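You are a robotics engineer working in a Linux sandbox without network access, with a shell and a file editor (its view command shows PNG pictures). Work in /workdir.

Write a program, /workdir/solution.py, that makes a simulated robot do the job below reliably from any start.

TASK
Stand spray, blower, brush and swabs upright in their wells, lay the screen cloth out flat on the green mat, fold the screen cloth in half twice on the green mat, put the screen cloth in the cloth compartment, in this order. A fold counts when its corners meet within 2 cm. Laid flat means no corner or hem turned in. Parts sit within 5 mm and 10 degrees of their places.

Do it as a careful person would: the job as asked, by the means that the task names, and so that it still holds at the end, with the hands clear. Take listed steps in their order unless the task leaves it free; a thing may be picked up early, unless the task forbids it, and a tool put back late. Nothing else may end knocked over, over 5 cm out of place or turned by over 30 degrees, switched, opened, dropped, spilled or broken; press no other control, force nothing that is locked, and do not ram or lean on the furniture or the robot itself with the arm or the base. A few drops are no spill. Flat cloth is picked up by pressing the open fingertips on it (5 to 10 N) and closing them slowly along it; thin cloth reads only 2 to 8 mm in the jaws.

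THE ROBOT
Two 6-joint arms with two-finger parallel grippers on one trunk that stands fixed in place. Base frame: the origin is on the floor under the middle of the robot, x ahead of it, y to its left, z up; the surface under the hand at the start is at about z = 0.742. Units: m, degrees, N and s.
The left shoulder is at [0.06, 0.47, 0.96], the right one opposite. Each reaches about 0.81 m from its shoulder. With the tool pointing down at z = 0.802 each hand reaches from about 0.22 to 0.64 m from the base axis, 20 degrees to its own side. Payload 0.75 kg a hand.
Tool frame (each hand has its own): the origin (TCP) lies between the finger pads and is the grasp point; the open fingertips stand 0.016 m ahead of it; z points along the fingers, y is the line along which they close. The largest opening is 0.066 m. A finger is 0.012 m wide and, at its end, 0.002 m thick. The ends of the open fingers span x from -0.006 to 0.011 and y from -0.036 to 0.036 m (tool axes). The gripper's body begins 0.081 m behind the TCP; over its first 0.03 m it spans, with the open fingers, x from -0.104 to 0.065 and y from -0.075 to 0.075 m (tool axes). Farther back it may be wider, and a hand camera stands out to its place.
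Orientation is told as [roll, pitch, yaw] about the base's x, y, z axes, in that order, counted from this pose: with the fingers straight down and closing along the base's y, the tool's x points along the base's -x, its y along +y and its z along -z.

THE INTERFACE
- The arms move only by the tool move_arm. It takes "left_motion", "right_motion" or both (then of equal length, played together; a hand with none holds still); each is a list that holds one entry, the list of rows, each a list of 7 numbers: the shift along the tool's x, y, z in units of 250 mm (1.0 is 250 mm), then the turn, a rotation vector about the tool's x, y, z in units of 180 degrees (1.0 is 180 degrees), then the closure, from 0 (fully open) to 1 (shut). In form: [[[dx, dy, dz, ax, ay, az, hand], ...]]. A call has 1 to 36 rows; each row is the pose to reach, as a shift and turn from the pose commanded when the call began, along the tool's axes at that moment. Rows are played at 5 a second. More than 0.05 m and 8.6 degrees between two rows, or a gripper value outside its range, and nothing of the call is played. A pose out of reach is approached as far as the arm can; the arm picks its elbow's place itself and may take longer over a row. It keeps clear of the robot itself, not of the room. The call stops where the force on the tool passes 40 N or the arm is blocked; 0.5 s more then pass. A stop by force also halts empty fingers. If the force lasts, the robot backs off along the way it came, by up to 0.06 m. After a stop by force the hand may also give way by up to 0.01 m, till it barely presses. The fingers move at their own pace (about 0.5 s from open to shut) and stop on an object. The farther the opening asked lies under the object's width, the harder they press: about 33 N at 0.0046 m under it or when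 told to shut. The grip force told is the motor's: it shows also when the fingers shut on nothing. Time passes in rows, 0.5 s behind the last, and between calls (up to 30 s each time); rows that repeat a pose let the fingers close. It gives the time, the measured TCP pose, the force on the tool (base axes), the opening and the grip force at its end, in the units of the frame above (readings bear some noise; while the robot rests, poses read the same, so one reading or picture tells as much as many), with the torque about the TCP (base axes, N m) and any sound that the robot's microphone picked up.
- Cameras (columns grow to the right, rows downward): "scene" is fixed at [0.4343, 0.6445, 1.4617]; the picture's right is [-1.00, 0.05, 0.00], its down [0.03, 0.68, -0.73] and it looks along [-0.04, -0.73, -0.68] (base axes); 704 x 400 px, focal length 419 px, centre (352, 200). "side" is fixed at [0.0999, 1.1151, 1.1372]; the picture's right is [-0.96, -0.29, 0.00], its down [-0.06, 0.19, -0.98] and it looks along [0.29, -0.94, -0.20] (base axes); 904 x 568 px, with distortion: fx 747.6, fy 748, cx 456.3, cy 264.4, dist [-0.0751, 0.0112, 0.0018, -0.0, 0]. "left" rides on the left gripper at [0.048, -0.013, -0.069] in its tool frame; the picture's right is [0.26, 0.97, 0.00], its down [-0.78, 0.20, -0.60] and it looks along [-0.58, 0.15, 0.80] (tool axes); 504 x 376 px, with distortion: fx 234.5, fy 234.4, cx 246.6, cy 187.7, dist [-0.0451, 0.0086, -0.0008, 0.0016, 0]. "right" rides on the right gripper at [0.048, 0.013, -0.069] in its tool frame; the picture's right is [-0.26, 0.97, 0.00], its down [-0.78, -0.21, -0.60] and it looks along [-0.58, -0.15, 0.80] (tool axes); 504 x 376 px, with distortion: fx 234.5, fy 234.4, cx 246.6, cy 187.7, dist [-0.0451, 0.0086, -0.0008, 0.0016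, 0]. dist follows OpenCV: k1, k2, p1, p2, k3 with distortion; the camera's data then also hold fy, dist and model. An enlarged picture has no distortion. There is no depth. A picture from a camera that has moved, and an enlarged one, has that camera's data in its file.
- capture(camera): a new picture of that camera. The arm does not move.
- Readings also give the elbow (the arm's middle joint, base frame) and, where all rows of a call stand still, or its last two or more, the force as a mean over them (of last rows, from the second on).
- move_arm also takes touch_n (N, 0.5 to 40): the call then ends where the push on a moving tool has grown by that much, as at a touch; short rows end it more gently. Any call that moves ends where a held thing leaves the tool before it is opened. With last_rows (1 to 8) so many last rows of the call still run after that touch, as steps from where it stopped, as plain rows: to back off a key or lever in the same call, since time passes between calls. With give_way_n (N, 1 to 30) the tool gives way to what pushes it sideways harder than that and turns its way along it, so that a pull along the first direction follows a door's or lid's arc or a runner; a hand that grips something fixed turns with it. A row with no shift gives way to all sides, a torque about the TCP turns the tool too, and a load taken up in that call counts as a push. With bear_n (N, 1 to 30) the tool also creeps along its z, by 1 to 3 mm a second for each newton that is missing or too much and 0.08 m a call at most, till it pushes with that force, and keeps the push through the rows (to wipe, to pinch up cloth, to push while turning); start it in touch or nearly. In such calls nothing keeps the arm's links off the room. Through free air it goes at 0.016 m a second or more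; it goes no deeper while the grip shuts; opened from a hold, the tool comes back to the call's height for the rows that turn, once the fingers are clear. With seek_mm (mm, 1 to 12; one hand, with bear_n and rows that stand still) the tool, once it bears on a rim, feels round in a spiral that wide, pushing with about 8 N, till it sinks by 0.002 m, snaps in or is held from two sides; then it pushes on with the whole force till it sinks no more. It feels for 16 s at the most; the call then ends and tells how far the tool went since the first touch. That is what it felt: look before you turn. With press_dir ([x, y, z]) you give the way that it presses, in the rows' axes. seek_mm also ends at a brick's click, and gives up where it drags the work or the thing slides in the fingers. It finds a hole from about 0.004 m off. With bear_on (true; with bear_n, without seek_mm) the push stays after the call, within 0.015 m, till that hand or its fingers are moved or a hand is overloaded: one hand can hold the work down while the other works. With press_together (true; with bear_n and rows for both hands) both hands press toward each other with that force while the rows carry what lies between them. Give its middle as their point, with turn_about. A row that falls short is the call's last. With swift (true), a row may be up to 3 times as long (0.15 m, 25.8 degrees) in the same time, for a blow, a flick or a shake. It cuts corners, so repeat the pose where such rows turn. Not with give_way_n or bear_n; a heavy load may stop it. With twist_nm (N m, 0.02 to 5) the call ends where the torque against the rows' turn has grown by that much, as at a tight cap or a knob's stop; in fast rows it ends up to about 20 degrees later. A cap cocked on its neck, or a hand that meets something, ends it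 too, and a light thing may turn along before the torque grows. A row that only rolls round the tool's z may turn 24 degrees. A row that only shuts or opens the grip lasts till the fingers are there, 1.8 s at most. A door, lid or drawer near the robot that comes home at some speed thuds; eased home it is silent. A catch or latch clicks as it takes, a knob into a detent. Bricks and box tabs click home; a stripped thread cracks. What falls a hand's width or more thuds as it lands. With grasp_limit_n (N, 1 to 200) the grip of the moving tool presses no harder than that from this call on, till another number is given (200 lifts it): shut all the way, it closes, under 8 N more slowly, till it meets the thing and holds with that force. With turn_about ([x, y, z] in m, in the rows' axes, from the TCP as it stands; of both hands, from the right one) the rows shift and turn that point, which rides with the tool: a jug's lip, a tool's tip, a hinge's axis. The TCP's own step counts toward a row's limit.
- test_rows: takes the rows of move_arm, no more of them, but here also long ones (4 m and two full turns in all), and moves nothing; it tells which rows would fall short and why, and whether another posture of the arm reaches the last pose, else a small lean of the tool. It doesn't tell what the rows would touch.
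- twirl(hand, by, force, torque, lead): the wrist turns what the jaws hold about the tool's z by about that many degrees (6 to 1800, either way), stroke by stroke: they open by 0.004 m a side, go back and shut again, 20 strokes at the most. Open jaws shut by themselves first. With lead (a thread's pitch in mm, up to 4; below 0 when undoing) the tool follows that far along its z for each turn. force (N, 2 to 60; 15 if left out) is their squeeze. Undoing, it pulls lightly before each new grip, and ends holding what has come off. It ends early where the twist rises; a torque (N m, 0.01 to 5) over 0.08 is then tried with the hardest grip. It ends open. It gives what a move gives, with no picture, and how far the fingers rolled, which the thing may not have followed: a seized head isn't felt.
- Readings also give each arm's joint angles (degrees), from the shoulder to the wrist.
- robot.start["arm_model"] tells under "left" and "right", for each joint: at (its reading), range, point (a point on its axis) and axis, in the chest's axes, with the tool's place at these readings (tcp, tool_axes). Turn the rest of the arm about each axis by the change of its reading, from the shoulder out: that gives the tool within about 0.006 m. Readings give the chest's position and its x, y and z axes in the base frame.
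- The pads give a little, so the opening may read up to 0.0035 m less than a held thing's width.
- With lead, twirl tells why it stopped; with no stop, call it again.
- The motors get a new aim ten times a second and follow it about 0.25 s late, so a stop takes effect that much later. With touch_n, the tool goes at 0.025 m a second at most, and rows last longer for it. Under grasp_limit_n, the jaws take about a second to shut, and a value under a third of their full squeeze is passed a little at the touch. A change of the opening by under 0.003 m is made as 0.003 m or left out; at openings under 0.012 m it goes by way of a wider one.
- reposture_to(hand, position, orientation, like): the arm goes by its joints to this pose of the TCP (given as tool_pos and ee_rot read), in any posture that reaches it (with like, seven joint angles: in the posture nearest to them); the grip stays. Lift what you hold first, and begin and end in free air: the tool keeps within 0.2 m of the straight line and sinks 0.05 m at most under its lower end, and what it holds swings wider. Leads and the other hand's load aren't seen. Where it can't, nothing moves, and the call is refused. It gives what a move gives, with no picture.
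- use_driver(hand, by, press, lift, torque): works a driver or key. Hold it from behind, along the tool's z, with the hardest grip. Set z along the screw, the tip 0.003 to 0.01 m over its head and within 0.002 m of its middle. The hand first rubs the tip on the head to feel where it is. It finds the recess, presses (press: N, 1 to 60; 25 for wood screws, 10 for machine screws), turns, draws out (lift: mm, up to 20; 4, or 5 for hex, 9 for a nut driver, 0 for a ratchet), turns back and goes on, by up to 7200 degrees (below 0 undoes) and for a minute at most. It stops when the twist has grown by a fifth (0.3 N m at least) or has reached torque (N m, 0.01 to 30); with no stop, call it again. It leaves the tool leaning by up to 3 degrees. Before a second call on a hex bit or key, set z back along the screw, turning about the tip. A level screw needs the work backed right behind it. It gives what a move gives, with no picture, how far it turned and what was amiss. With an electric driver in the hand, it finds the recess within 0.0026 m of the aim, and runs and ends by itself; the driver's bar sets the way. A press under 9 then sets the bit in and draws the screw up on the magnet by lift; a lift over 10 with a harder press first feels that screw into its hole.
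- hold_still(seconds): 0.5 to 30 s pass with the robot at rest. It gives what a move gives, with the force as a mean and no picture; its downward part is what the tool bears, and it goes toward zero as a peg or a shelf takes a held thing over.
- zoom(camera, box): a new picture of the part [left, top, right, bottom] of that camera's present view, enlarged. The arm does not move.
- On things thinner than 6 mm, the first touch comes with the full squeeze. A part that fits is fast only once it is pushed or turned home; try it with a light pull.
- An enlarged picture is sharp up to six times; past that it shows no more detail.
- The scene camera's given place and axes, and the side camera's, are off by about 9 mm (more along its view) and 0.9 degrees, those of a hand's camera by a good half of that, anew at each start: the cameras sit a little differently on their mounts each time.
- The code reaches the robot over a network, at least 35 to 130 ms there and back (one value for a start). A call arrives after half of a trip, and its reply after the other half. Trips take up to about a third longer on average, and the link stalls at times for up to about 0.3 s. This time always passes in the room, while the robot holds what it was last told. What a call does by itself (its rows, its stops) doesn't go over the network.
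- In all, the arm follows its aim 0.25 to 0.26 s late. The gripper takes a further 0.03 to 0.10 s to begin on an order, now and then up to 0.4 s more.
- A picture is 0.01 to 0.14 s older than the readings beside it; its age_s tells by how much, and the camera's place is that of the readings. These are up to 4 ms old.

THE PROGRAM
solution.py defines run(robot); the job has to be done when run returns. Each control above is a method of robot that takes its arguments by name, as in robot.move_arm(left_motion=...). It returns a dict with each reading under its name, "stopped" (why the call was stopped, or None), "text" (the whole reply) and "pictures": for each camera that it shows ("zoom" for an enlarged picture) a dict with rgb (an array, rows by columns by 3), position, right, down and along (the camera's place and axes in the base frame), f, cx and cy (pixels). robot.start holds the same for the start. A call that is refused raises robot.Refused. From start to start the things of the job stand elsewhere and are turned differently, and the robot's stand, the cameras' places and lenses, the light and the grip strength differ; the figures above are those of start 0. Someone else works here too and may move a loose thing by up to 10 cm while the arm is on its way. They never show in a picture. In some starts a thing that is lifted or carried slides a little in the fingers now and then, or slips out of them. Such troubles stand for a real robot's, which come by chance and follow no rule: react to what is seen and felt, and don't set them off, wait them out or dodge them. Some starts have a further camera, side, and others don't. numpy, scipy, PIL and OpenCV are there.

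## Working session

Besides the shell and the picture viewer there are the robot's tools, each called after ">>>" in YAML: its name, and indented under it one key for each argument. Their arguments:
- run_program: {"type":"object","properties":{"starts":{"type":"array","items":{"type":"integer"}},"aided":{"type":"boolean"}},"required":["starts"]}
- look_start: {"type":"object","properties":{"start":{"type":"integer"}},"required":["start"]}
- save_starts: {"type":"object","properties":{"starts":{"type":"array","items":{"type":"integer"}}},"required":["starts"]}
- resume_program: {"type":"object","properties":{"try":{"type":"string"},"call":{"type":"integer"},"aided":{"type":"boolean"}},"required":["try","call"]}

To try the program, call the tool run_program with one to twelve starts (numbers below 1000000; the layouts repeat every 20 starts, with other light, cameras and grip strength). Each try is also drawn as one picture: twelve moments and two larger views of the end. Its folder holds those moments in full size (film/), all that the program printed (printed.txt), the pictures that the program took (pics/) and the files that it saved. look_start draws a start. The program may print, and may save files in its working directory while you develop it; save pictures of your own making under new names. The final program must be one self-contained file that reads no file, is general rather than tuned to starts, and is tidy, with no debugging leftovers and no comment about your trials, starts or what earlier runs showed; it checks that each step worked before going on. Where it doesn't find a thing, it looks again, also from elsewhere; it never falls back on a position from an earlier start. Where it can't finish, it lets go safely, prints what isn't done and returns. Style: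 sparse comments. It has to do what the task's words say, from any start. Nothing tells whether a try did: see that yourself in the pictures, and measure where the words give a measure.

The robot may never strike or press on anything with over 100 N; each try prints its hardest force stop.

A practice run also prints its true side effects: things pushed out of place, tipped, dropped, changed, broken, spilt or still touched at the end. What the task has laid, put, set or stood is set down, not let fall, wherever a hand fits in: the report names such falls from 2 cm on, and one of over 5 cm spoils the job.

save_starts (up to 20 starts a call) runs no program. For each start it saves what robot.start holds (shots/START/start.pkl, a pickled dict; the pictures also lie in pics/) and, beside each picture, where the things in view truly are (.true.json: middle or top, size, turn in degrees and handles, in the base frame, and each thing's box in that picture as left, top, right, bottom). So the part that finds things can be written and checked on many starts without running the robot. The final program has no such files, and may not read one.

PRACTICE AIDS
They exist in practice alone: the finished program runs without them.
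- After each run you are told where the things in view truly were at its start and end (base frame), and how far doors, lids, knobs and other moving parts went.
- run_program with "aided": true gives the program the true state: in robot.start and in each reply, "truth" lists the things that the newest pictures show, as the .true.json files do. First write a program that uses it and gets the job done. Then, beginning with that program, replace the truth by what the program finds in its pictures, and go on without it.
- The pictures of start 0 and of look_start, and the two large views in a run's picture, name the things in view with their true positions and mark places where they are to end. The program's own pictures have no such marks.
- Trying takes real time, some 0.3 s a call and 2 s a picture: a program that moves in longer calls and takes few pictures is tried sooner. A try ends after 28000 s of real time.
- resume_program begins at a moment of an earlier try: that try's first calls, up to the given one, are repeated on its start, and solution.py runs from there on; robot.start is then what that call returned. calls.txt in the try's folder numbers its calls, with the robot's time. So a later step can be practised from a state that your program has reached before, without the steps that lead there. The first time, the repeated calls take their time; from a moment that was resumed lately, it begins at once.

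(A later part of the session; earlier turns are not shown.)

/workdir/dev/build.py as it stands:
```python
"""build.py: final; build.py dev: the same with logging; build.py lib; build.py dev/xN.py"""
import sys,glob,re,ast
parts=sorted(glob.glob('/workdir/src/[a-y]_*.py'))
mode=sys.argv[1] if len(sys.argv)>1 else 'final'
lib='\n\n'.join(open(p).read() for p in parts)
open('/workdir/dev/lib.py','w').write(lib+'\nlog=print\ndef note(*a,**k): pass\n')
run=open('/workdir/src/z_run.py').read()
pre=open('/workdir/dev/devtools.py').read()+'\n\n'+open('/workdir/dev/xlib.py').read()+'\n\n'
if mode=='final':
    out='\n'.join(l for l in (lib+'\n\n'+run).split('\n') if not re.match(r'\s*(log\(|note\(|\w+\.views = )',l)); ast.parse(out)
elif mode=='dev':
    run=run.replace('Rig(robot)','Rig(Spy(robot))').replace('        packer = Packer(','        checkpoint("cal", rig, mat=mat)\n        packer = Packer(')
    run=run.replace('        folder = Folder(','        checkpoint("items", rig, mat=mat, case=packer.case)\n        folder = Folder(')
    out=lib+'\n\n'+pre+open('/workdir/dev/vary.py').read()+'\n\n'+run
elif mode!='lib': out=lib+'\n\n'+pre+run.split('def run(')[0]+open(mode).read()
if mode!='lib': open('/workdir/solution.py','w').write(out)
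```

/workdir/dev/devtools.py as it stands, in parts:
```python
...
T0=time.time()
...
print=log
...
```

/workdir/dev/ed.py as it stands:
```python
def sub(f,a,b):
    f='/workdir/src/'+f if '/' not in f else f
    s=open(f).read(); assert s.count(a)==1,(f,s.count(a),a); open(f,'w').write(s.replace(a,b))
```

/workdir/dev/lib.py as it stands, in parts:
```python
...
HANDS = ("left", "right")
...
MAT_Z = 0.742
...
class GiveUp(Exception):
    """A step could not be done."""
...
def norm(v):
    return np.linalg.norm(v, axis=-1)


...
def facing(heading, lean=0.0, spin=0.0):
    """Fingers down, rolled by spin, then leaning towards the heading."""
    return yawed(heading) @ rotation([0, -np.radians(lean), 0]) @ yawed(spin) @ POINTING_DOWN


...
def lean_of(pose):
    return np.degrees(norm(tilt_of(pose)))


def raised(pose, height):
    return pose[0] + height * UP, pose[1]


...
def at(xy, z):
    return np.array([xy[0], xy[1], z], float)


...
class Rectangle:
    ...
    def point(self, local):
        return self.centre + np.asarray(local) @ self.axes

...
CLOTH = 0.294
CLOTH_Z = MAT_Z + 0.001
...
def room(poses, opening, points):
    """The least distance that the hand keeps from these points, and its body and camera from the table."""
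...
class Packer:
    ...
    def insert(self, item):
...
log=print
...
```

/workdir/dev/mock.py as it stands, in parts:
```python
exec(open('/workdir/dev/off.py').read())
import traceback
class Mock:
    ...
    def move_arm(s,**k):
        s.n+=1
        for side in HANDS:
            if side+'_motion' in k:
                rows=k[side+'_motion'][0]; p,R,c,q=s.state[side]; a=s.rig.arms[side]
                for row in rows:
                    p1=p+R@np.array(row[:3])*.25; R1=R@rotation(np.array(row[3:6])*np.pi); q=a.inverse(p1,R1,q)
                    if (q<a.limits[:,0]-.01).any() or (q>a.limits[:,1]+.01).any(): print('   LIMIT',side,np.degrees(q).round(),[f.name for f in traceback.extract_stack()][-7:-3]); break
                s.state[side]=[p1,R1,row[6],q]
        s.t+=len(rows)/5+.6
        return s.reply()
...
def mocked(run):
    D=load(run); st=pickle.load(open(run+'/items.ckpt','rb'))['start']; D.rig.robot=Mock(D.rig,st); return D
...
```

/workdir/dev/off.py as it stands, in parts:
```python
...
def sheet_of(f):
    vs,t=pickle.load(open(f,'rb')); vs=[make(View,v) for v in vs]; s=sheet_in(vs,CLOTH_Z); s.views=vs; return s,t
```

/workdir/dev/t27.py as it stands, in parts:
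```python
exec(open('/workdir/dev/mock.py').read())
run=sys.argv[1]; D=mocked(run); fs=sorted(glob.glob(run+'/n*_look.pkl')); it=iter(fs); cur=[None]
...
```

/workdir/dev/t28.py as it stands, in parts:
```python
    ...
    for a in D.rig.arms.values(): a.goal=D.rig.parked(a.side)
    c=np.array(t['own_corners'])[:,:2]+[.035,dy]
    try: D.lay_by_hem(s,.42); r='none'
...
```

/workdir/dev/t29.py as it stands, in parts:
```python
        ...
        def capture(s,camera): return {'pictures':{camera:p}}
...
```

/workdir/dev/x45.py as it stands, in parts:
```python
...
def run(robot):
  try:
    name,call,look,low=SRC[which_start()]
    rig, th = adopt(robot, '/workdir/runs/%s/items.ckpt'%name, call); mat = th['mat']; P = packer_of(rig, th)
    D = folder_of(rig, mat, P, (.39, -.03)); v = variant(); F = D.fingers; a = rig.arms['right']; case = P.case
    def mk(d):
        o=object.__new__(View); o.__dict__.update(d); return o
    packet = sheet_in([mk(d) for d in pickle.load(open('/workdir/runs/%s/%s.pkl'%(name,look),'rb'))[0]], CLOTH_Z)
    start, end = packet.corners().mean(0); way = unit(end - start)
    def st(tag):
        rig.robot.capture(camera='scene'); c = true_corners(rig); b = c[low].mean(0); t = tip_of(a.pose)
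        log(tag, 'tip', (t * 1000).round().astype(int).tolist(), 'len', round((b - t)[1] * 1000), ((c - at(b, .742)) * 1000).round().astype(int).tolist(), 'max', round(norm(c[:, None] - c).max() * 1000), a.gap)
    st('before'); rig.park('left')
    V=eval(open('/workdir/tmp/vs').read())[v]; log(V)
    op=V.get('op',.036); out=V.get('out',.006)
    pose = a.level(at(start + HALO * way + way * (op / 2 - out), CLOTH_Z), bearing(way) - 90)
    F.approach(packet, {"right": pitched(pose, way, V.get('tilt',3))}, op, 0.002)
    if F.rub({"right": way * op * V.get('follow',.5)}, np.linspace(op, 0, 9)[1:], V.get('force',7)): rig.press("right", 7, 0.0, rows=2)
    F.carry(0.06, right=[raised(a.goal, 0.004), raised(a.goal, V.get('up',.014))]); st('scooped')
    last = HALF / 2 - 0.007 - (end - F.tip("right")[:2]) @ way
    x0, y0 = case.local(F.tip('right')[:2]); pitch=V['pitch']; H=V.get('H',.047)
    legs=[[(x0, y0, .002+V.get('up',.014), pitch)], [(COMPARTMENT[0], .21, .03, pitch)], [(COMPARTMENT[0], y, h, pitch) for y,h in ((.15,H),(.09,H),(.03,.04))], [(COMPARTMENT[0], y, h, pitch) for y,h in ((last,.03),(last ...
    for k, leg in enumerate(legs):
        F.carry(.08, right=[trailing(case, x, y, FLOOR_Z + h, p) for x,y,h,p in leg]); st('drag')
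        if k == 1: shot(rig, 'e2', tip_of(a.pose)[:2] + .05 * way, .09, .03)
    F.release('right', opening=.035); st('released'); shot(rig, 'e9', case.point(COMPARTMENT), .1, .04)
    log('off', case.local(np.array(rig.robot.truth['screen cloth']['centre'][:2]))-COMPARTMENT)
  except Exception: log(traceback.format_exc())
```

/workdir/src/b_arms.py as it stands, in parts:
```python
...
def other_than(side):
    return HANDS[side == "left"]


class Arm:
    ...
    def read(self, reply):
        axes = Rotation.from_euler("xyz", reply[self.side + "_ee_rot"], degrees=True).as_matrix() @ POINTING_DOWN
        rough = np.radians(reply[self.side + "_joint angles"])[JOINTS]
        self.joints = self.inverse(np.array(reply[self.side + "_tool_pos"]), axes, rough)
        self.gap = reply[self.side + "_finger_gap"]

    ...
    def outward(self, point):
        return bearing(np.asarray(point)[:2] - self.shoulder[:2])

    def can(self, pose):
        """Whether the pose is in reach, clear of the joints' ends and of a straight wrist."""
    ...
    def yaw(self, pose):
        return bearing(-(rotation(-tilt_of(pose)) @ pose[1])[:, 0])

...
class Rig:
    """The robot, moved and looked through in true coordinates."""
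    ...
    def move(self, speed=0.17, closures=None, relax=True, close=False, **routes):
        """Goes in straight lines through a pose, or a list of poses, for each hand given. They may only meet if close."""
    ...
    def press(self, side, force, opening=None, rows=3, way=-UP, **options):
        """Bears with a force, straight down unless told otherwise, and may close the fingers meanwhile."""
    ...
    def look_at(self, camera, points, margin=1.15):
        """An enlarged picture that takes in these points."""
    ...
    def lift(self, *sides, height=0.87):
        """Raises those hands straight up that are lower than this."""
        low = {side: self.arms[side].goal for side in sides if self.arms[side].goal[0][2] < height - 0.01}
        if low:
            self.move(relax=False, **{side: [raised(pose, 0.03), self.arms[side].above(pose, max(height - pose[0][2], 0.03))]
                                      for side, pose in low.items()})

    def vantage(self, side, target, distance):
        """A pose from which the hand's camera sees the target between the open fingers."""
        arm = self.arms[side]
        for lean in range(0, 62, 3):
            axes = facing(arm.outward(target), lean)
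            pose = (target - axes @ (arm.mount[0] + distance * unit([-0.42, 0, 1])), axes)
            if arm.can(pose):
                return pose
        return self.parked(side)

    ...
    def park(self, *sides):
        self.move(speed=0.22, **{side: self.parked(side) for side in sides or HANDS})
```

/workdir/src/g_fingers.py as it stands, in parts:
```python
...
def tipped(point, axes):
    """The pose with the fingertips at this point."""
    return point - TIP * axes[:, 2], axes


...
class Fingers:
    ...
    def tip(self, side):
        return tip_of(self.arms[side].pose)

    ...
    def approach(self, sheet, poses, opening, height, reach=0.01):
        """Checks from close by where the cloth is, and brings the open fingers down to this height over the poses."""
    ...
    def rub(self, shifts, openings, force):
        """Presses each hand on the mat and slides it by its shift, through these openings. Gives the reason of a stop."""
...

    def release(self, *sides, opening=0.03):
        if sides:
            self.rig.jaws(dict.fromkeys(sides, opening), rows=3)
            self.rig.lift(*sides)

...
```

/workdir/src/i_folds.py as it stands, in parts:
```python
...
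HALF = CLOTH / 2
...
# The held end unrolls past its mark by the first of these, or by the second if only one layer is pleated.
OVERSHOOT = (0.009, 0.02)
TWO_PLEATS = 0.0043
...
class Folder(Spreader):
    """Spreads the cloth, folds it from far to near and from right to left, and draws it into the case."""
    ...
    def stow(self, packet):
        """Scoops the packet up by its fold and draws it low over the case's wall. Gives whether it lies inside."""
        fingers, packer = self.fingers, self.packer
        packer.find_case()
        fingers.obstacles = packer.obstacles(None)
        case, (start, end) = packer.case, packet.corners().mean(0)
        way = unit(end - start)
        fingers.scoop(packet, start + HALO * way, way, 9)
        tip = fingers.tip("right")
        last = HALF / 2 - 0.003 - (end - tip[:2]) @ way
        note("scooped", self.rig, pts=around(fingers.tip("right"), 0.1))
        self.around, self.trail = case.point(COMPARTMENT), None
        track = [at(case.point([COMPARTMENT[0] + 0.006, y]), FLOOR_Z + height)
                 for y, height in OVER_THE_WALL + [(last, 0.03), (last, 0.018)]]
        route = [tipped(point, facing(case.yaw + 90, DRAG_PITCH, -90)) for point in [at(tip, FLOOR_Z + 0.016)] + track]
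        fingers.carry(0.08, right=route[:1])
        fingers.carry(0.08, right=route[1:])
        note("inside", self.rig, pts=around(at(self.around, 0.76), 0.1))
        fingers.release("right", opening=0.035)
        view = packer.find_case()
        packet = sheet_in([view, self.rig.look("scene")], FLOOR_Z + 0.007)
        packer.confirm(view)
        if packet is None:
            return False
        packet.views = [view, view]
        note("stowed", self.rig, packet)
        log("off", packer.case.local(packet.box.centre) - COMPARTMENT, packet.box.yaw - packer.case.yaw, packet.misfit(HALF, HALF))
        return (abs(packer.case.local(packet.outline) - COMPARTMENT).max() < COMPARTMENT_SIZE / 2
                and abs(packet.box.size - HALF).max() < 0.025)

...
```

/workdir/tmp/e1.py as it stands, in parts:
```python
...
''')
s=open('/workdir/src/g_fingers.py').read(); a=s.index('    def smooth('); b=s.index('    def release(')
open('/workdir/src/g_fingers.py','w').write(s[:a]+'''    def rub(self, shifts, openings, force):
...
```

View /tmp/g.png

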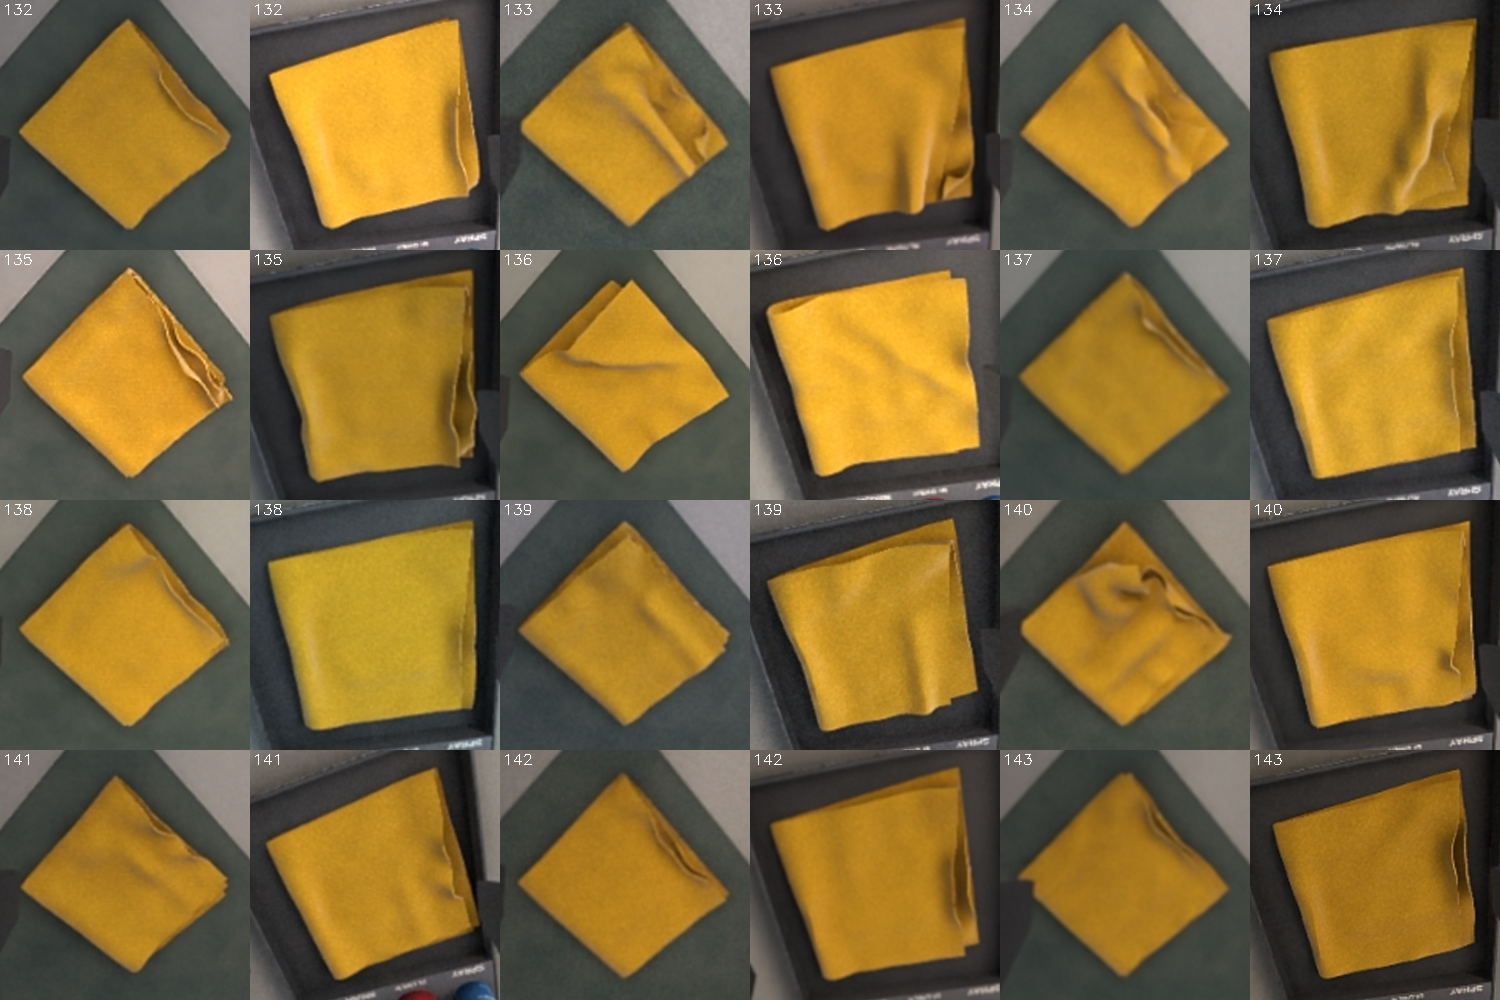

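```bash
cd /workdir && cat > /tmp/e.py <<'E'
import sys; sys.path.insert(0,'/workdir/dev')
from ed import sub
f='/workdir/src/b_arms.py'
sub(f,'''    def vantage(self, side, target, distance):''','''    def vantage(self, side, target, distance, heading=None):''')
sub(f,'''facing(arm.outward(target), lean)
            pose = (target''','''facing(arm.outward(target) if heading is None else heading, lean)
            pose = (target''')
f='/workdir/src/i_folds.py'
sub(f,'OVERSHOOT = (0.009, 0.02)','OVERSHOOT = (0.006, 0.017)')
sub(f,'last = HALF / 2 - 0.003 -','last = HALF / 2 - 0.011 -')
sub(f,'COMPARTMENT[0] + 0.006, y','COMPARTMENT[0] + 0.004, y')
sub('/workdir/src/g_fingers.py','''    def release(self''','''    def stroke(self, side, pose, shift, force=2, opening=0.012):
        """Sets the fingertips down lightly and slides them by the shift."""
        self.approach(None, {side: pose}, opening, 0.006)
        self.rig.press(side, force, rows=5, bear_on=True)
        goal = self.tip(side)[:2] + shift
        for _ in range(3):
            rest = goal - self.tip(side)[:2]
            if norm(rest) < 0.002 or self.rub({side: rest}, [opening] * (3 + int(norm(rest) / 0.005)), force):
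                break
            log("   stroked", ((self.tip(side)[:2] - goal + shift) * 1000).round(1), round((self.tip(side)[2] - MAT_Z) * 1000, 1))
        self.rig.move(speed=0.06, relax=False, **{side: raised(self.arms[side].goal, 0.015)})
        self.rig.lift(side)

    def release(self''')
E
python3 /tmp/e.py; cp dev/vary.py dev/vary_old.py; cat > dev/vary.py <<'E'
ROUNDS=30
ORDER=[0,1,2,3]
_first=Folder.fold_first
def fold_first(self,sheet):
    c=true_corners(self.rig)[:,:2]; c=c-c.mean(0)
    ORDER[:]=[int((c@d).argmax()) for d in ([-1,1],[1,1],[1,-1],[-1,-1])]
    return _first(self,sheet)
Folder.fold_first=fold_first
Folder.draw_top=lambda *a:None
_look=Folder.look
def look(self):
    if time.time()-T0>(1560 if self.done<2 else 1950): raise GiveUp('time')
    return _look(self)
Folder.look=look
_lies=Folder.lies_as
def lies_as(self,sheet,depth,width,within):
    return _lies(self,sheet,depth,width,within if depth==CLOTH else 0.025 if width==CLOTH else 0.04)
Folder.lies_as=lies_as
SHOT=[0]
def close_up(D,side,packet,tag):
    rig=D.rig; c=at(packet.box.point(packet.box.size/2-.028),.748)
    rig.lift(side,height=.89)
    rig.move(speed=.22,closures={side:0.0},**{side:rig.vantage(side,c,.27,packet.box.yaw)})
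    v=rig.look_at(side,around(c,.05),1.0); v.cache={}
    if side=='left' or True: rig.robot.capture(camera='scene')
    t=rig.robot.truth['screen cloth']; k=true_corners(rig)[ORDER]; b=k[:2].mean(0); SHOT[0]+=1
    pickle.dump((v.__dict__,k,packet.box.__dict__,t),open('c%02d_%s.pkl'%(SHOT[0],tag),'wb'))
    log('CLOSE',SHOT[0],tag,'base',(b*1000).round().astype(int).tolist(),((k-at(b,.742))*1000).round().astype(int).tolist(),'max',round(norm(k[:,None]-k).max()*1000),'centre',t.get('centre'),'w',round(time.time()-T0))
    return k
def trials(D,side,packet,tag):
    rig=D.rig; arm=rig.arms[side]; s=which_start(); rig.park(other_than(side))
    k=close_up(D,side,packet,tag)
    for n in range(2):
        shift=(k[:2].mean(0)-k[3])[:2]*[.7,1]
        if norm(shift)<.006:
            if n or tag=='mat': break
            shift=np.array([0,.008])
        spot=at(k[3,:2]-([.025,.025] if s%4<2 else [.035,.04]),.748)
        poses=[p for p in (tipped(spot,facing(0,lean,spin)) for lean in (12,18,24,30,36) for spin in ((-90,0) if side=='left' else (90,))) if arm.can(p) and room([p],.012,D.fingers.obstacles)>.008]
        if not poses: log('NO POSE'); break
        log('STROKE',tag,(shift*1000).round(1),'force',(1.5,4)[s%2],'lean',round(lean_of(poses[0])),'yaw',round(arm.yaw(poses[0])))
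        D.fingers.stroke(side,poses[0],shift,(1.5,4)[s%2])
        k=close_up(D,side,packet,tag)
_stow=Folder.stow
def stow(self,packet):
    try: trials(self,'left',packet,'mat')
    except Lost: log('trial lost'); self.rig.lift(*HANDS)
    self.rig.park('left'); packet=self.look(); CUR[:]=[self]
    _stow(self,packet); return True
Folder.stow=stow
CUR=[]
_note=note
def note(name,rig,sheet=None,pts=None,**k):
    if 'item' in k: return
    _note(name,rig,sheet,pts,**k)
    if name=='stowed': trials(CUR[0],'right',sheet,'case')
E
python3 dev/build.py dev && python3 dev/build.py lib && cat > /tmp/m3.py <<'E'
exec(open('/workdir/dev/mock.py').read().replace("(q<a.limits[:,0]-.01).any() or (q>a.limits[:,1]+.01).any()","False"))
import time,os
os.chdir('/tmp')
run='/workdir/runs/128_start131'; D=mocked(run); rig=D.rig; T0=time.time()
which_start=lambda:SS
def around(p,r): return np.asarray(p)+r*np.array(list(itertools.product((-1,1),(-1,1),(0,))))
Mock.capture=lambda s,**k:None
exec(open('/workdir/dev/vary.py').read())
def true_corners(rig): return np.array(rig.robot.truth['screen cloth']['own_corners'])
ORDER[:]=[1,2,0,3]
for SS,n,side,tag in ((0,'n55_look','left','mat'),(2,'n55_look','left','mat'),(0,'n62_stowed','right','case'),(2,'n62_stowed','right','case')):
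    s,t=sheet_of(run+'/%s.pkl'%n); rig.robot.truth={'screen cloth':t}; Rig.look=lambda r,c,box=None:s.views[-1]
    rig.lift(*HANDS,height=.9); rig.move(speed=.22,closures=dict.fromkeys(HANDS,0.0),**{side:rig.vantage(side,at(s.centre,CLOTH_Z),.48)})
    c=at(s.box.point(s.box.size/2-.028),.748); v=rig.vantage(side,c,.27,s.box.yaw); print('vantage',v[0].round(3),lean_of(v),room([v],.066,D.fingers.obstacles))
    k=true_corners(rig)
    for dy in (0,-.05,-.02,.02):
      for dx in (0,.015):
        spot=at(k[3,:2]-[.025-dx,.025-dy],.748)
        print(dx,dy,[(lean,spin,bool(rig.arms[side].can(p)),round(room([p],.012,D.fingers.obstacles),3)) for lean in (12,18,24) for spin in ((-90,0) if side=='left' else (90,)) for p in [tipped(spot,facing(0,lean,spin))]])
    trials(D,side,s,tag); print(rig.robot.t)
E
python3 /tmp/m3.py 2>&1 | grep -v settled | cut -c1-220
```

```text
vantage [0.384 0.048 0.927] 0.0 0.05
0 0 [(12, -90, True, 0.05), (12, 0, True, 0.05), (18, -90, True, 0.05), (18, 0, True, np.float64(0.047)), (24, -90, True, 0.05), (24, 0, True, np.float64(0.038))]
0.015 0 [(12, -90, True, 0.05), (12, 0, True, 0.05), (18, -90, True, 0.05), (18, 0, True, np.float64(0.047)), (24, -90, True, 0.05), (24, 0, True, np.float64(0.038))]
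0 -0.05 [(12, -90, False, 0.05), (12, 0, False, 0.05), (18, -90, True, 0.05), (18, 0, True, np.float64(0.047)), (24, -90, True, 0.05), (24, 0, True, np.float64(0.038))]
0.015 -0.05 [(12, -90, False, 0.05), (12, 0, False, 0.05), (18, -90, True, 0.05), (18, 0, True, np.float64(0.047)), (24, -90, True, 0.05), (24, 0, True, np.float64(0.038))]
0 -0.02 [(12, -90, True, 0.05), (12, 0, True, 0.05), (18, -90, True, 0.05), (18, 0, True, np.float64(0.047)), (24, -90, True, 0.05), (24, 0, True, np.float64(0.038))]
0.015 -0.02 [(12, -90, True, 0.05), (12, 0, True, 0.05), (18, -90, True, 0.05), (18, 0, True, np.float64(0.047)), (24, -90, True, 0.05), (24, 0, True, np.float64(0.038))]
0 0.02 [(12, -90, True, 0.05), (12, 0, True, 0.05), (18, -90, True, 0.05), (18, 0, True, np.float64(0.047)), (24, -90, True, 0.05), (24, 0, True, np.float64(0.038))]
0.015 0.02 [(12, -90, True, 0.05), (12, 0, True, 0.05), (18, -90, True, 0.05), (18, 0, True, np.float64(0.047)), (24, -90, True, 0.05), (24, 0, True, np.float64(0.038))]
CLOSE 1 mat base [460, 41, 744] [[1, -1, 3], [-1, 1, 1], [2, 24, 6], [-5, 8, 15]] max 25 centre [0.391, -0.02, 0.747] w 1
STROKE mat [ 3.5 -8. ] force 1.5 lean 12 yaw -90
   stroked [ 3.4 -7.9] -3.6
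CLOSE 2 mat base [460, 41, 744] [[1, -1, 3], [-1, 1, 1], [2, 24, 6], [-5, 8, 15]] max 25 centre [0.391, -0.02, 0.747] w 1
STROKE mat [ 3.5 -8. ] force 1.5 lean 12 yaw -90
   stroked [ 3.4 -7.9] -3.6
CLOSE 3 mat base [460, 41, 744] [[1, -1, 3], [-1, 1, 1], [2, 24, 6], [-5, 8, 15]] max 25 centre [0.391, -0.02, 0.747] w 1
45.0
vantage [0.384 0.048 0.927] 0.0 0.05
0 0 [(12, -90, True, 0.05), (12, 0, True, 0.05), (18, -90, True, 0.05), (18, 0, True, np.float64(0.047)), (24, -90, True, 0.05), (24, 0, True, np.float64(0.038))]
0.015 0 [(12, -90, True, 0.05), (12, 0, True, 0.05), (18, -90, True, 0.05), (18, 0, True, np.float64(0.047)), (24, -90, True, 0.05), (24, 0, True, np.float64(0.038))]
0 -0.05 [(12, -90, False, 0.05), (12, 0, False, 0.05), (18, -90, True, 0.05), (18, 0, True, np.float64(0.047)), (24, -90, True, 0.05), (24, 0, True, np.float64(0.038))]
0.015 -0.05 [(12, -90, False, 0.05), (12, 0, False, 0.05), (18, -90, True, 0.05), (18, 0, True, np.float64(0.047)), (24, -90, True, 0.05), (24, 0, True, np.float64(0.038))]
0 -0.02 [(12, -90, True, 0.05), (12, 0, True, 0.05), (18, -90, True, 0.05), (18, 0, True, np.float64(0.047)), (24, -90, True, 0.05), (24, 0, True, np.float64(0.038))]
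0.015 -0.02 [(12, -90, True, 0.05), (12, 0, True, 0.05), (18, -90, True, 0.05), (18, 0, True, np.float64(0.047)), (24, -90, True, 0.05), (24, 0, True, np.float64(0.038))]
0 0.02 [(12, -90, True, 0.05), (12, 0, True, 0.05), (18, -90, True, 0.05), (18, 0, True, np.float64(0.047)), (24, -90, True, 0.05), (24, 0, True, np.float64(0.038))]
0.015 0.02 [(12, -90, True, 0.05), (12, 0, True, 0.05), (18, -90, True, 0.05), (18, 0, True, np.float64(0.047)), (24, -90, True, 0.05), (24, 0, True, np.float64(0.038))]
CLOSE 4 mat base [460, 41, 744] [[1, -1, 3], [-1, 1, 1], [2, 24, 6], [-5, 8, 15]] max 25 centre [0.391, -0.02, 0.747] w 2
STROKE mat [ 3.5 -8. ] force 1.5 lean 12 yaw -90
   stroked [ 3.4 -7.9] -3.9
CLOSE 5 mat base [460, 41, 744] [[1, -1, 3], [-1, 1, 1], [2, 24, 6], [-5, 8, 15]] max 25 centre [0.391, -0.02, 0.747] w 2
STROKE mat [ 3.5 -8. ] force 1.5 lean 12 yaw -90
   stroked [ 3.4 -7.9] -3.9
CLOSE 6 mat base [460, 41, 744] [[1, -1, 3], [-1, 1, 1], [2, 24, 6], [-5, 8, 15]] max 25 centre [0.391, -0.02, 0.747] w 2
89.60000000000001
vantage [ 0.381 -0.423  0.928] 0.0 0.05
0 0 [(12, 90, True, np.float64(0.022)), (18, 90, False, np.float64(0.03)), (24, 90, False, np.float64(0.03))]
0.015 0 [(12, 90, True, np.float64(0.012)), (18, 90, False, np.float64(0.021)), (24, 90, False, np.float64(0.029))]
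0 -0.05 [(12, 90, False, np.float64(0.022)), (18, 90, False, np.float64(0.027)), (24, 90, False, np.float64(0.022))]
0.015 -0.05 [(12, 90, True, np.float64(0.012)), (18, 90, False, np.float64(0.021)), (24, 90, False, np.float64(0.022))]
0 -0.02 [(12, 90, False, np.float64(0.022)), (18, 90, False, np.float64(0.03)), (24, 90, False, np.float64(0.03))]
0.015 -0.02 [(12, 90, True, np.float64(0.012)), (18, 90, False, np.float64(0.021)), (24, 90, False, np.float64(0.029))]
0 0.02 [(12, 90, True, np.float64(0.023)), (18, 90, False, np.float64(0.03)), (24, 90, False, np.float64(0.029))]
0.015 0.02 [(12, 90, True, np.float64(0.012)), (18, 90, False, np.float64(0.021)), (24, 90, False, np.float64(0.029))]
CLOSE 7 case base [458, -394, 746] [[1, -1, 6], [-1, 1, 3], [1, 18, 11], [-1, 2, 12]] max 19 centre [0.39, -0.46, 0.749] w 3
STROKE case [0. 8.] force 1.5 lean 12 yaw 90
   stroked [0.  7.9] 4.5
CLOSE 8 case base [458, -394, 746] [[1, -1, 6], [-1, 1, 3], [1, 18, 11], [-1, 2, 12]] max 19 centre [0.39, -0.46, 0.749] w 3
115.80000000000001
vantage [ 0.381 -0.423  0.928] 0.0 0.05
0 0 [(12, 90, True, np.float64(0.022)), (18, 90, False, np.float64(0.03)), (24, 90, False, np.float64(0.03))]
0.015 0 [(12, 90, True, np.float64(0.012)), (18, 90, False, np.float64(0.021)), (24, 90, False, np.float64(0.029))]
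0 -0.05 [(12, 90, False, np.float64(0.022)), (18, 90, False, np.float64(0.027)), (24, 90, False, np.float64(0.022))]
0.015 -0.05 [(12, 90, True, np.float64(0.012)), (18, 90, False, np.float64(0.021)), (24, 90, False, np.float64(0.022))]
0 -0.02 [(12, 90, False, np.float64(0.022)), (18, 90, False, np.float64(0.03)), (24, 90, False, np.float64(0.03))]
0.015 -0.02 [(12, 90, True, np.float64(0.012)), (18, 90, False, np.float64(0.021)), (24, 90, False, np.float64(0.029))]
0 0.02 [(12, 90, True, np.float64(0.023)), (18, 90, False, np.float64(0.03)), (24, 90, False, np.float64(0.029))]
0.015 0.02 [(12, 90, True, np.float64(0.012)), (18, 90, False, np.float64(0.021)), (24, 90, False, np.float64(0.029))]
CLOSE 9 case base [458, -394, 746] [[1, -1, 6], [-1, 1, 3], [1, 18, 11], [-1, 2, 12]] max 19 centre [0.39, -0.46, 0.749] w 4
NO POSE
122.00000000000003
```

```bash
cd /workdir && cat dev/vary.py && wc -l src/*.py
```

```text
ROUNDS=30
ORDER=[0,1,2,3]
_first=Folder.fold_first
def fold_first(self,sheet):
    c=true_corners(self.rig)[:,:2]; c=c-c.mean(0)
    ORDER[:]=[int((c@d).argmax()) for d in ([-1,1],[1,1],[1,-1],[-1,-1])]
    return _first(self,sheet)
Folder.fold_first=fold_first
Folder.draw_top=lambda *a:None
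_look=Folder.look
def look(self):
    if time.time()-T0>(1560 if self.done<2 else 1950): raise GiveUp('time')
    return _look(self)
Folder.look=look
_lies=Folder.lies_as
def lies_as(self,sheet,depth,width,within):
    return _lies(self,sheet,depth,width,within if depth==CLOTH else 0.025 if width==CLOTH else 0.04)
Folder.lies_as=lies_as
SHOT=[0]
def close_up(D,side,packet,tag):
    rig=D.rig; c=at(packet.box.point(packet.box.size/2-.028),.748)
    rig.lift(side,height=.89)
    rig.move(speed=.22,closures={side:0.0},**{side:rig.vantage(side,c,.27,packet.box.yaw)})
    v=rig.look_at(side,around(c,.05),1.0); v.cache={}
    if side=='left' or True: rig.robot.capture(camera='scene')
    t=rig.robot.truth['screen cloth']; k=true_corners(rig)[ORDER]; b=k[:2].mean(0); SHOT[0]+=1
    pickle.dump((v.__dict__,k,packet.box.__dict__,t),open('c%02d_%s.pkl'%(SHOT[0],tag),'wb'))
    log('CLOSE',SHOT[0],tag,'base',(b*1000).round().astype(int).tolist(),((k-at(b,.742))*1000).round().astype(int).tolist(),'max',round(norm(k[:,None]-k).max()*1000),'centre',t.get('centre'),'w',round(time.time()-T0))
    return k
def trials(D,side,packet,tag):
    rig=D.rig; arm=rig.arms[side]; s=which_start(); rig.park(other_than(side))
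    k=close_up(D,side,packet,tag)
    for n in range(2):
        shift=(k[:2].mean(0)-k[3])[:2]*[.7,1]
        if norm(shift)<.006:
            if n or tag=='mat': break
            shift=np.array([0,.008])
        spot=at(k[3,:2]-([.025,.025] if s%4<2 else [.035,.04]),.748)
        poses=[p for p in (tipped(spot,facing(0,lean,spin)) for lean in (12,18,24,30,36) for spin in ((-90,0) if side=='left' else (90,))) if arm.can(p) and room([p],.012,D.fingers.obstacles)>.008]
        if not poses: log('NO POSE'); break
        log('STROKE',tag,(shift*1000).round(1),'force',(1.5,4)[s%2],'lean',round(lean_of(poses[0])),'yaw',round(arm.yaw(poses[0])))
        D.fingers.stroke(side,poses[0],shift,(1.5,4)[s%2])
        k=close_up(D,side,packet,tag)
_stow=Folder.stow
def stow(self,packet):
    try: trials(self,'left',packet,'mat')
    except Lost: log('trial lost'); self.rig.lift(*HANDS)
    self.rig.park('left'); packet=self.look(); CUR[:]=[self]
    _stow(self,packet); return True
Folder.stow=stow
CUR=[]
_note=note
def note(name,rig,sheet=None,pts=None,**k):
    if 'item' in k: return
    _note(name,rig,sheet,pts,**k)
    if name=='stowed': trials(CUR[0],'right',sheet,'case')
   206 src/a_geometry.py
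   411 src/b_arms.py
   189 src/c_calibration.py
   295 src/d_items.py
   172 src/e_sheet.py
   400 src/f_wells.py
   159 src/g_fingers.py
   284 src/h_spread.py
   137 src/i_folds.py
    30 src/z_run.py
  2283 total
```

```bash
cd /workdir && cat src/i_folds.py
```

```text
# ---------------------------------------------------------------- folding and stowing the cloth

HALF = CLOTH / 2
ROUNDS = 40
# How far the cloth's sides may be off in length and in straightness: at first, and where creases will not come out.
FLAT = (0.012, 0.0105)
CREASED = (0.018, 0.022)
BLUNT = 0.0065
CLOTH_STEPS = ["lay the cloth out flat", "fold it once", "fold it a second time", "put it in its compartment"]
FOLD = [(0.0, 0.157), (0.07, 0.147), (0.02, 0.122), (-0.087, 0.04), (-0.127, 0.012)]
# The held end unrolls past its mark by the first of these, or by the second if only one layer is pleated.
OVERSHOOT = (0.006, 0.017)
TWO_PLEATS = 0.0043
# In a thicker grip the lower layer is held by its very edge only.
ROLLED_UP = 0.0075
TOP_PINCH = 0.037
# The fingertips' y from the case's middle and their height as the packet is drawn over the wall.
OVER_THE_WALL = [(0.21, 0.03), (0.15, 0.047), (0.09, 0.047), (0.03, 0.04)]
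# With the fingers pointing ahead like this the bottom layer does the pulling, and the others ride on it.
DRAG_PITCH = -27


class Folder(Spreader):
    """Spreads the cloth, folds it from far to near and from right to left, and draws it into the case."""

    def __init__(self, fingers, mat, packer):
        super().__init__(fingers, mat)
        self.packer, self.done, self.tolerance, self.fold = packer, 0, np.array(FLAT), Lay(mat, FOLD)

    def lies_as(self, sheet, depth, width, within):
        """Whether the cloth lies on the mat, about square to it, as a rectangle of this size."""
        log("misfit", depth, width, np.round(sheet.misfit(depth, width), 4), round(sheet.box.yaw, 1))
        return ((np.array(sheet.misfit(depth, width)) < within).all() and abs(sheet.box.yaw) < 15
                and (abs(self.mat.local(sheet.outline)) < self.mat.size / 2 + HALO).all())

    def fold_first(self, sheet):
        """Pinches the cloth up at the middles of its sides, so that it hangs doubled, and lays it down so."""
        options, turn = {}, self.fold.frame.yaw - sheet.box.yaw
        for side, (near, far) in zip(HANDS[::-1], sheet.corners().swapaxes(0, 1)):
            middle = (near + far) / 2 - SIGN[side] * 0.014 * sheet.box.axes[1]
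            options[side] = self.fingers.grips(side, [(0, middle, unit(far - near))], (), (0,))
        grips = self.pair_up(options, turn, self.fold)
        if grips is None:
            return self.step(sheet)
        self.fingers.pinch(sheet, grips, 0.04, tries=1)
        self.done = 2
        self.hang_and_lay(turn, self.fold)

    def fold_second(self, strip):
        """Scoops up the right end and carries it over onto the left one, where it unrolls ahead of the fingers."""
        fingers, (start, end) = self.fingers, strip.corners().mean(0)
        way = unit(end - start)
        self.rig.park("left")
        fingers.scoop(strip, start + HALO * way, way, 3)
        if self.rig.arms["right"].gap > ROLLED_UP:
            raise Lost
        self.done, self.around, self.trail = 3, end - HALF / 2 * way, unit([1, 1])
        tip, yaw, uneven = fingers.tip("right")[:2], bearing(way) - 90, self.rig.arms["right"].gap < TWO_PLEATS
        inset = (tip - start) @ way
        length = norm(end - start) - 2 * inset - OVERSHOOT[int(uneven)]
        note("scooped", self.rig, pts=around(at(tip, 0.76), 0.09))
        arc = [at(tip + (way * length + 0.005 * left_of(way)) * (1 - np.cos(angle)) / 2, MAT_Z + 0.018 + 0.062 * np.sin(angle))
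               for angle in np.radians([25, 50, 75, 100, 125, 150, 180])]
        fingers.carry(0.1, right=[fingers.pose("right", point, yaw) for point in arc])
        self.rig.jaws({"right": 0.022}, rows=3)
        self.rig.move(speed=0.08, right=[fingers.pose("right", arc[-1] + at(way * (inset + far), high), yaw)
                                         for far, high in ((0.004, 0.01), (0.034, 0.08))])
        note("flipped", self.rig, pts=around(at(self.around, 0.75), 0.1))
        if uneven:
            self.draw_top(end, way, 0.021 * way - 0.007 * left_of(way))

    def draw_top(self, end, way, shift):
        """Pinches up the top layer alone near the packet's open end, moves it, and rubs the pleat open again."""
        fingers = self.fingers
        grips = fingers.grips("right", [(0, end - 0.062 * way - 0.024 * left_of(way), way)], (), (0,))
        if grips:
            fingers.pinch(None, {"right": grips[0]}, TOP_PINCH, 0.008)
            note("pinched", self.rig, pts=around(at(self.around, 0.75), 0.1))
            moved, yaw = fingers.tip("right") + at(shift, 0), bearing(way) - 90
            fingers.carry(0.05, right=[fingers.pose("right", point, yaw) for point in (moved, at(moved, MAT_Z + 0.008))])
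            note("moved", self.rig, pts=around(at(self.around, 0.75), 0.1))
            fingers.rub({"right": 0 * way}, np.linspace(0, TOP_PINCH + 0.004, 8)[1:], 4)
            self.rig.lift("right")
            note("evened", self.rig, pts=around(at(self.around, 0.75), 0.1))

    def stow(self, packet):
        """Scoops the packet up by its fold and draws it low over the case's wall. Gives whether it lies inside."""
        fingers, packer = self.fingers, self.packer
        packer.find_case()
        fingers.obstacles = packer.obstacles(None)
        case, (start, end) = packer.case, packet.corners().mean(0)
        way = unit(end - start)
        fingers.scoop(packet, start + HALO * way, way, 9)
        tip = fingers.tip("right")
        last = HALF / 2 - 0.011 - (end - tip[:2]) @ way
        note("scooped", self.rig, pts=around(fingers.tip("right"), 0.1))
        self.around, self.trail = case.point(COMPARTMENT), None
        track = [at(case.point([COMPARTMENT[0] + 0.004, y]), FLOOR_Z + height)
                 for y, height in OVER_THE_WALL + [(last, 0.03), (last, 0.018)]]
        route = [tipped(point, facing(case.yaw + 90, DRAG_PITCH, -90)) for point in [at(tip, FLOOR_Z + 0.016)] + track]
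        fingers.carry(0.08, right=route[:1])
        fingers.carry(0.08, right=route[1:])
        note("inside", self.rig, pts=around(at(self.around, 0.76), 0.1))
        fingers.release("right", opening=0.035)
        view = packer.find_case()
        packet = sheet_in([view, self.rig.look("scene")], FLOOR_Z + 0.007)
        packer.confirm(view)
        if packet is None:
            return False
        packet.views = [view, view]
        note("stowed", self.rig, packet)
        log("off", packer.case.local(packet.box.centre) - COMPARTMENT, packet.box.yaw - packer.case.yaw, packet.misfit(HALF, HALF))
        return (abs(packer.case.local(packet.outline) - COMPARTMENT).max() < COMPARTMENT_SIZE / 2
                and abs(packet.box.size - HALF).max() < 0.025)

    def work(self):
        for _ in range(ROUNDS):
            sheet = self.look()
            with contextlib.suppress(Lost):
                if self.done == 3 and self.lies_as(sheet, HALF, HALF, (0.028, self.tolerance[1] + 0.003)):
                    if self.stow(sheet):
                        return
                elif self.done == 2 and self.lies_as(sheet, HALF, CLOTH, self.tolerance + (0.002, 0.0005)):
                    self.fold_second(sheet)
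                elif (not self.smoothed and self.lies_as(sheet, CLOTH, CLOTH, (self.tolerance[0], CREASED[1]))
                      and sheet.misfit(CLOTH, CLOTH)[1] > BLUNT):
                    self.smooth_corners(sheet)
                elif self.lies_as(sheet, CLOTH, CLOTH, self.tolerance):
                    self.done = 1
                    self.fold_first(sheet)
                else:
                    self.done = 0
                    if max(sheet.misfit(CLOTH, CLOTH)) < 0.03:
                        self.tolerance = np.minimum(self.tolerance + 0.0015, CREASED)
                    self.step(sheet)
            self.fingers.put_down()
        raise GiveUp("the cloth could not be folded")
```

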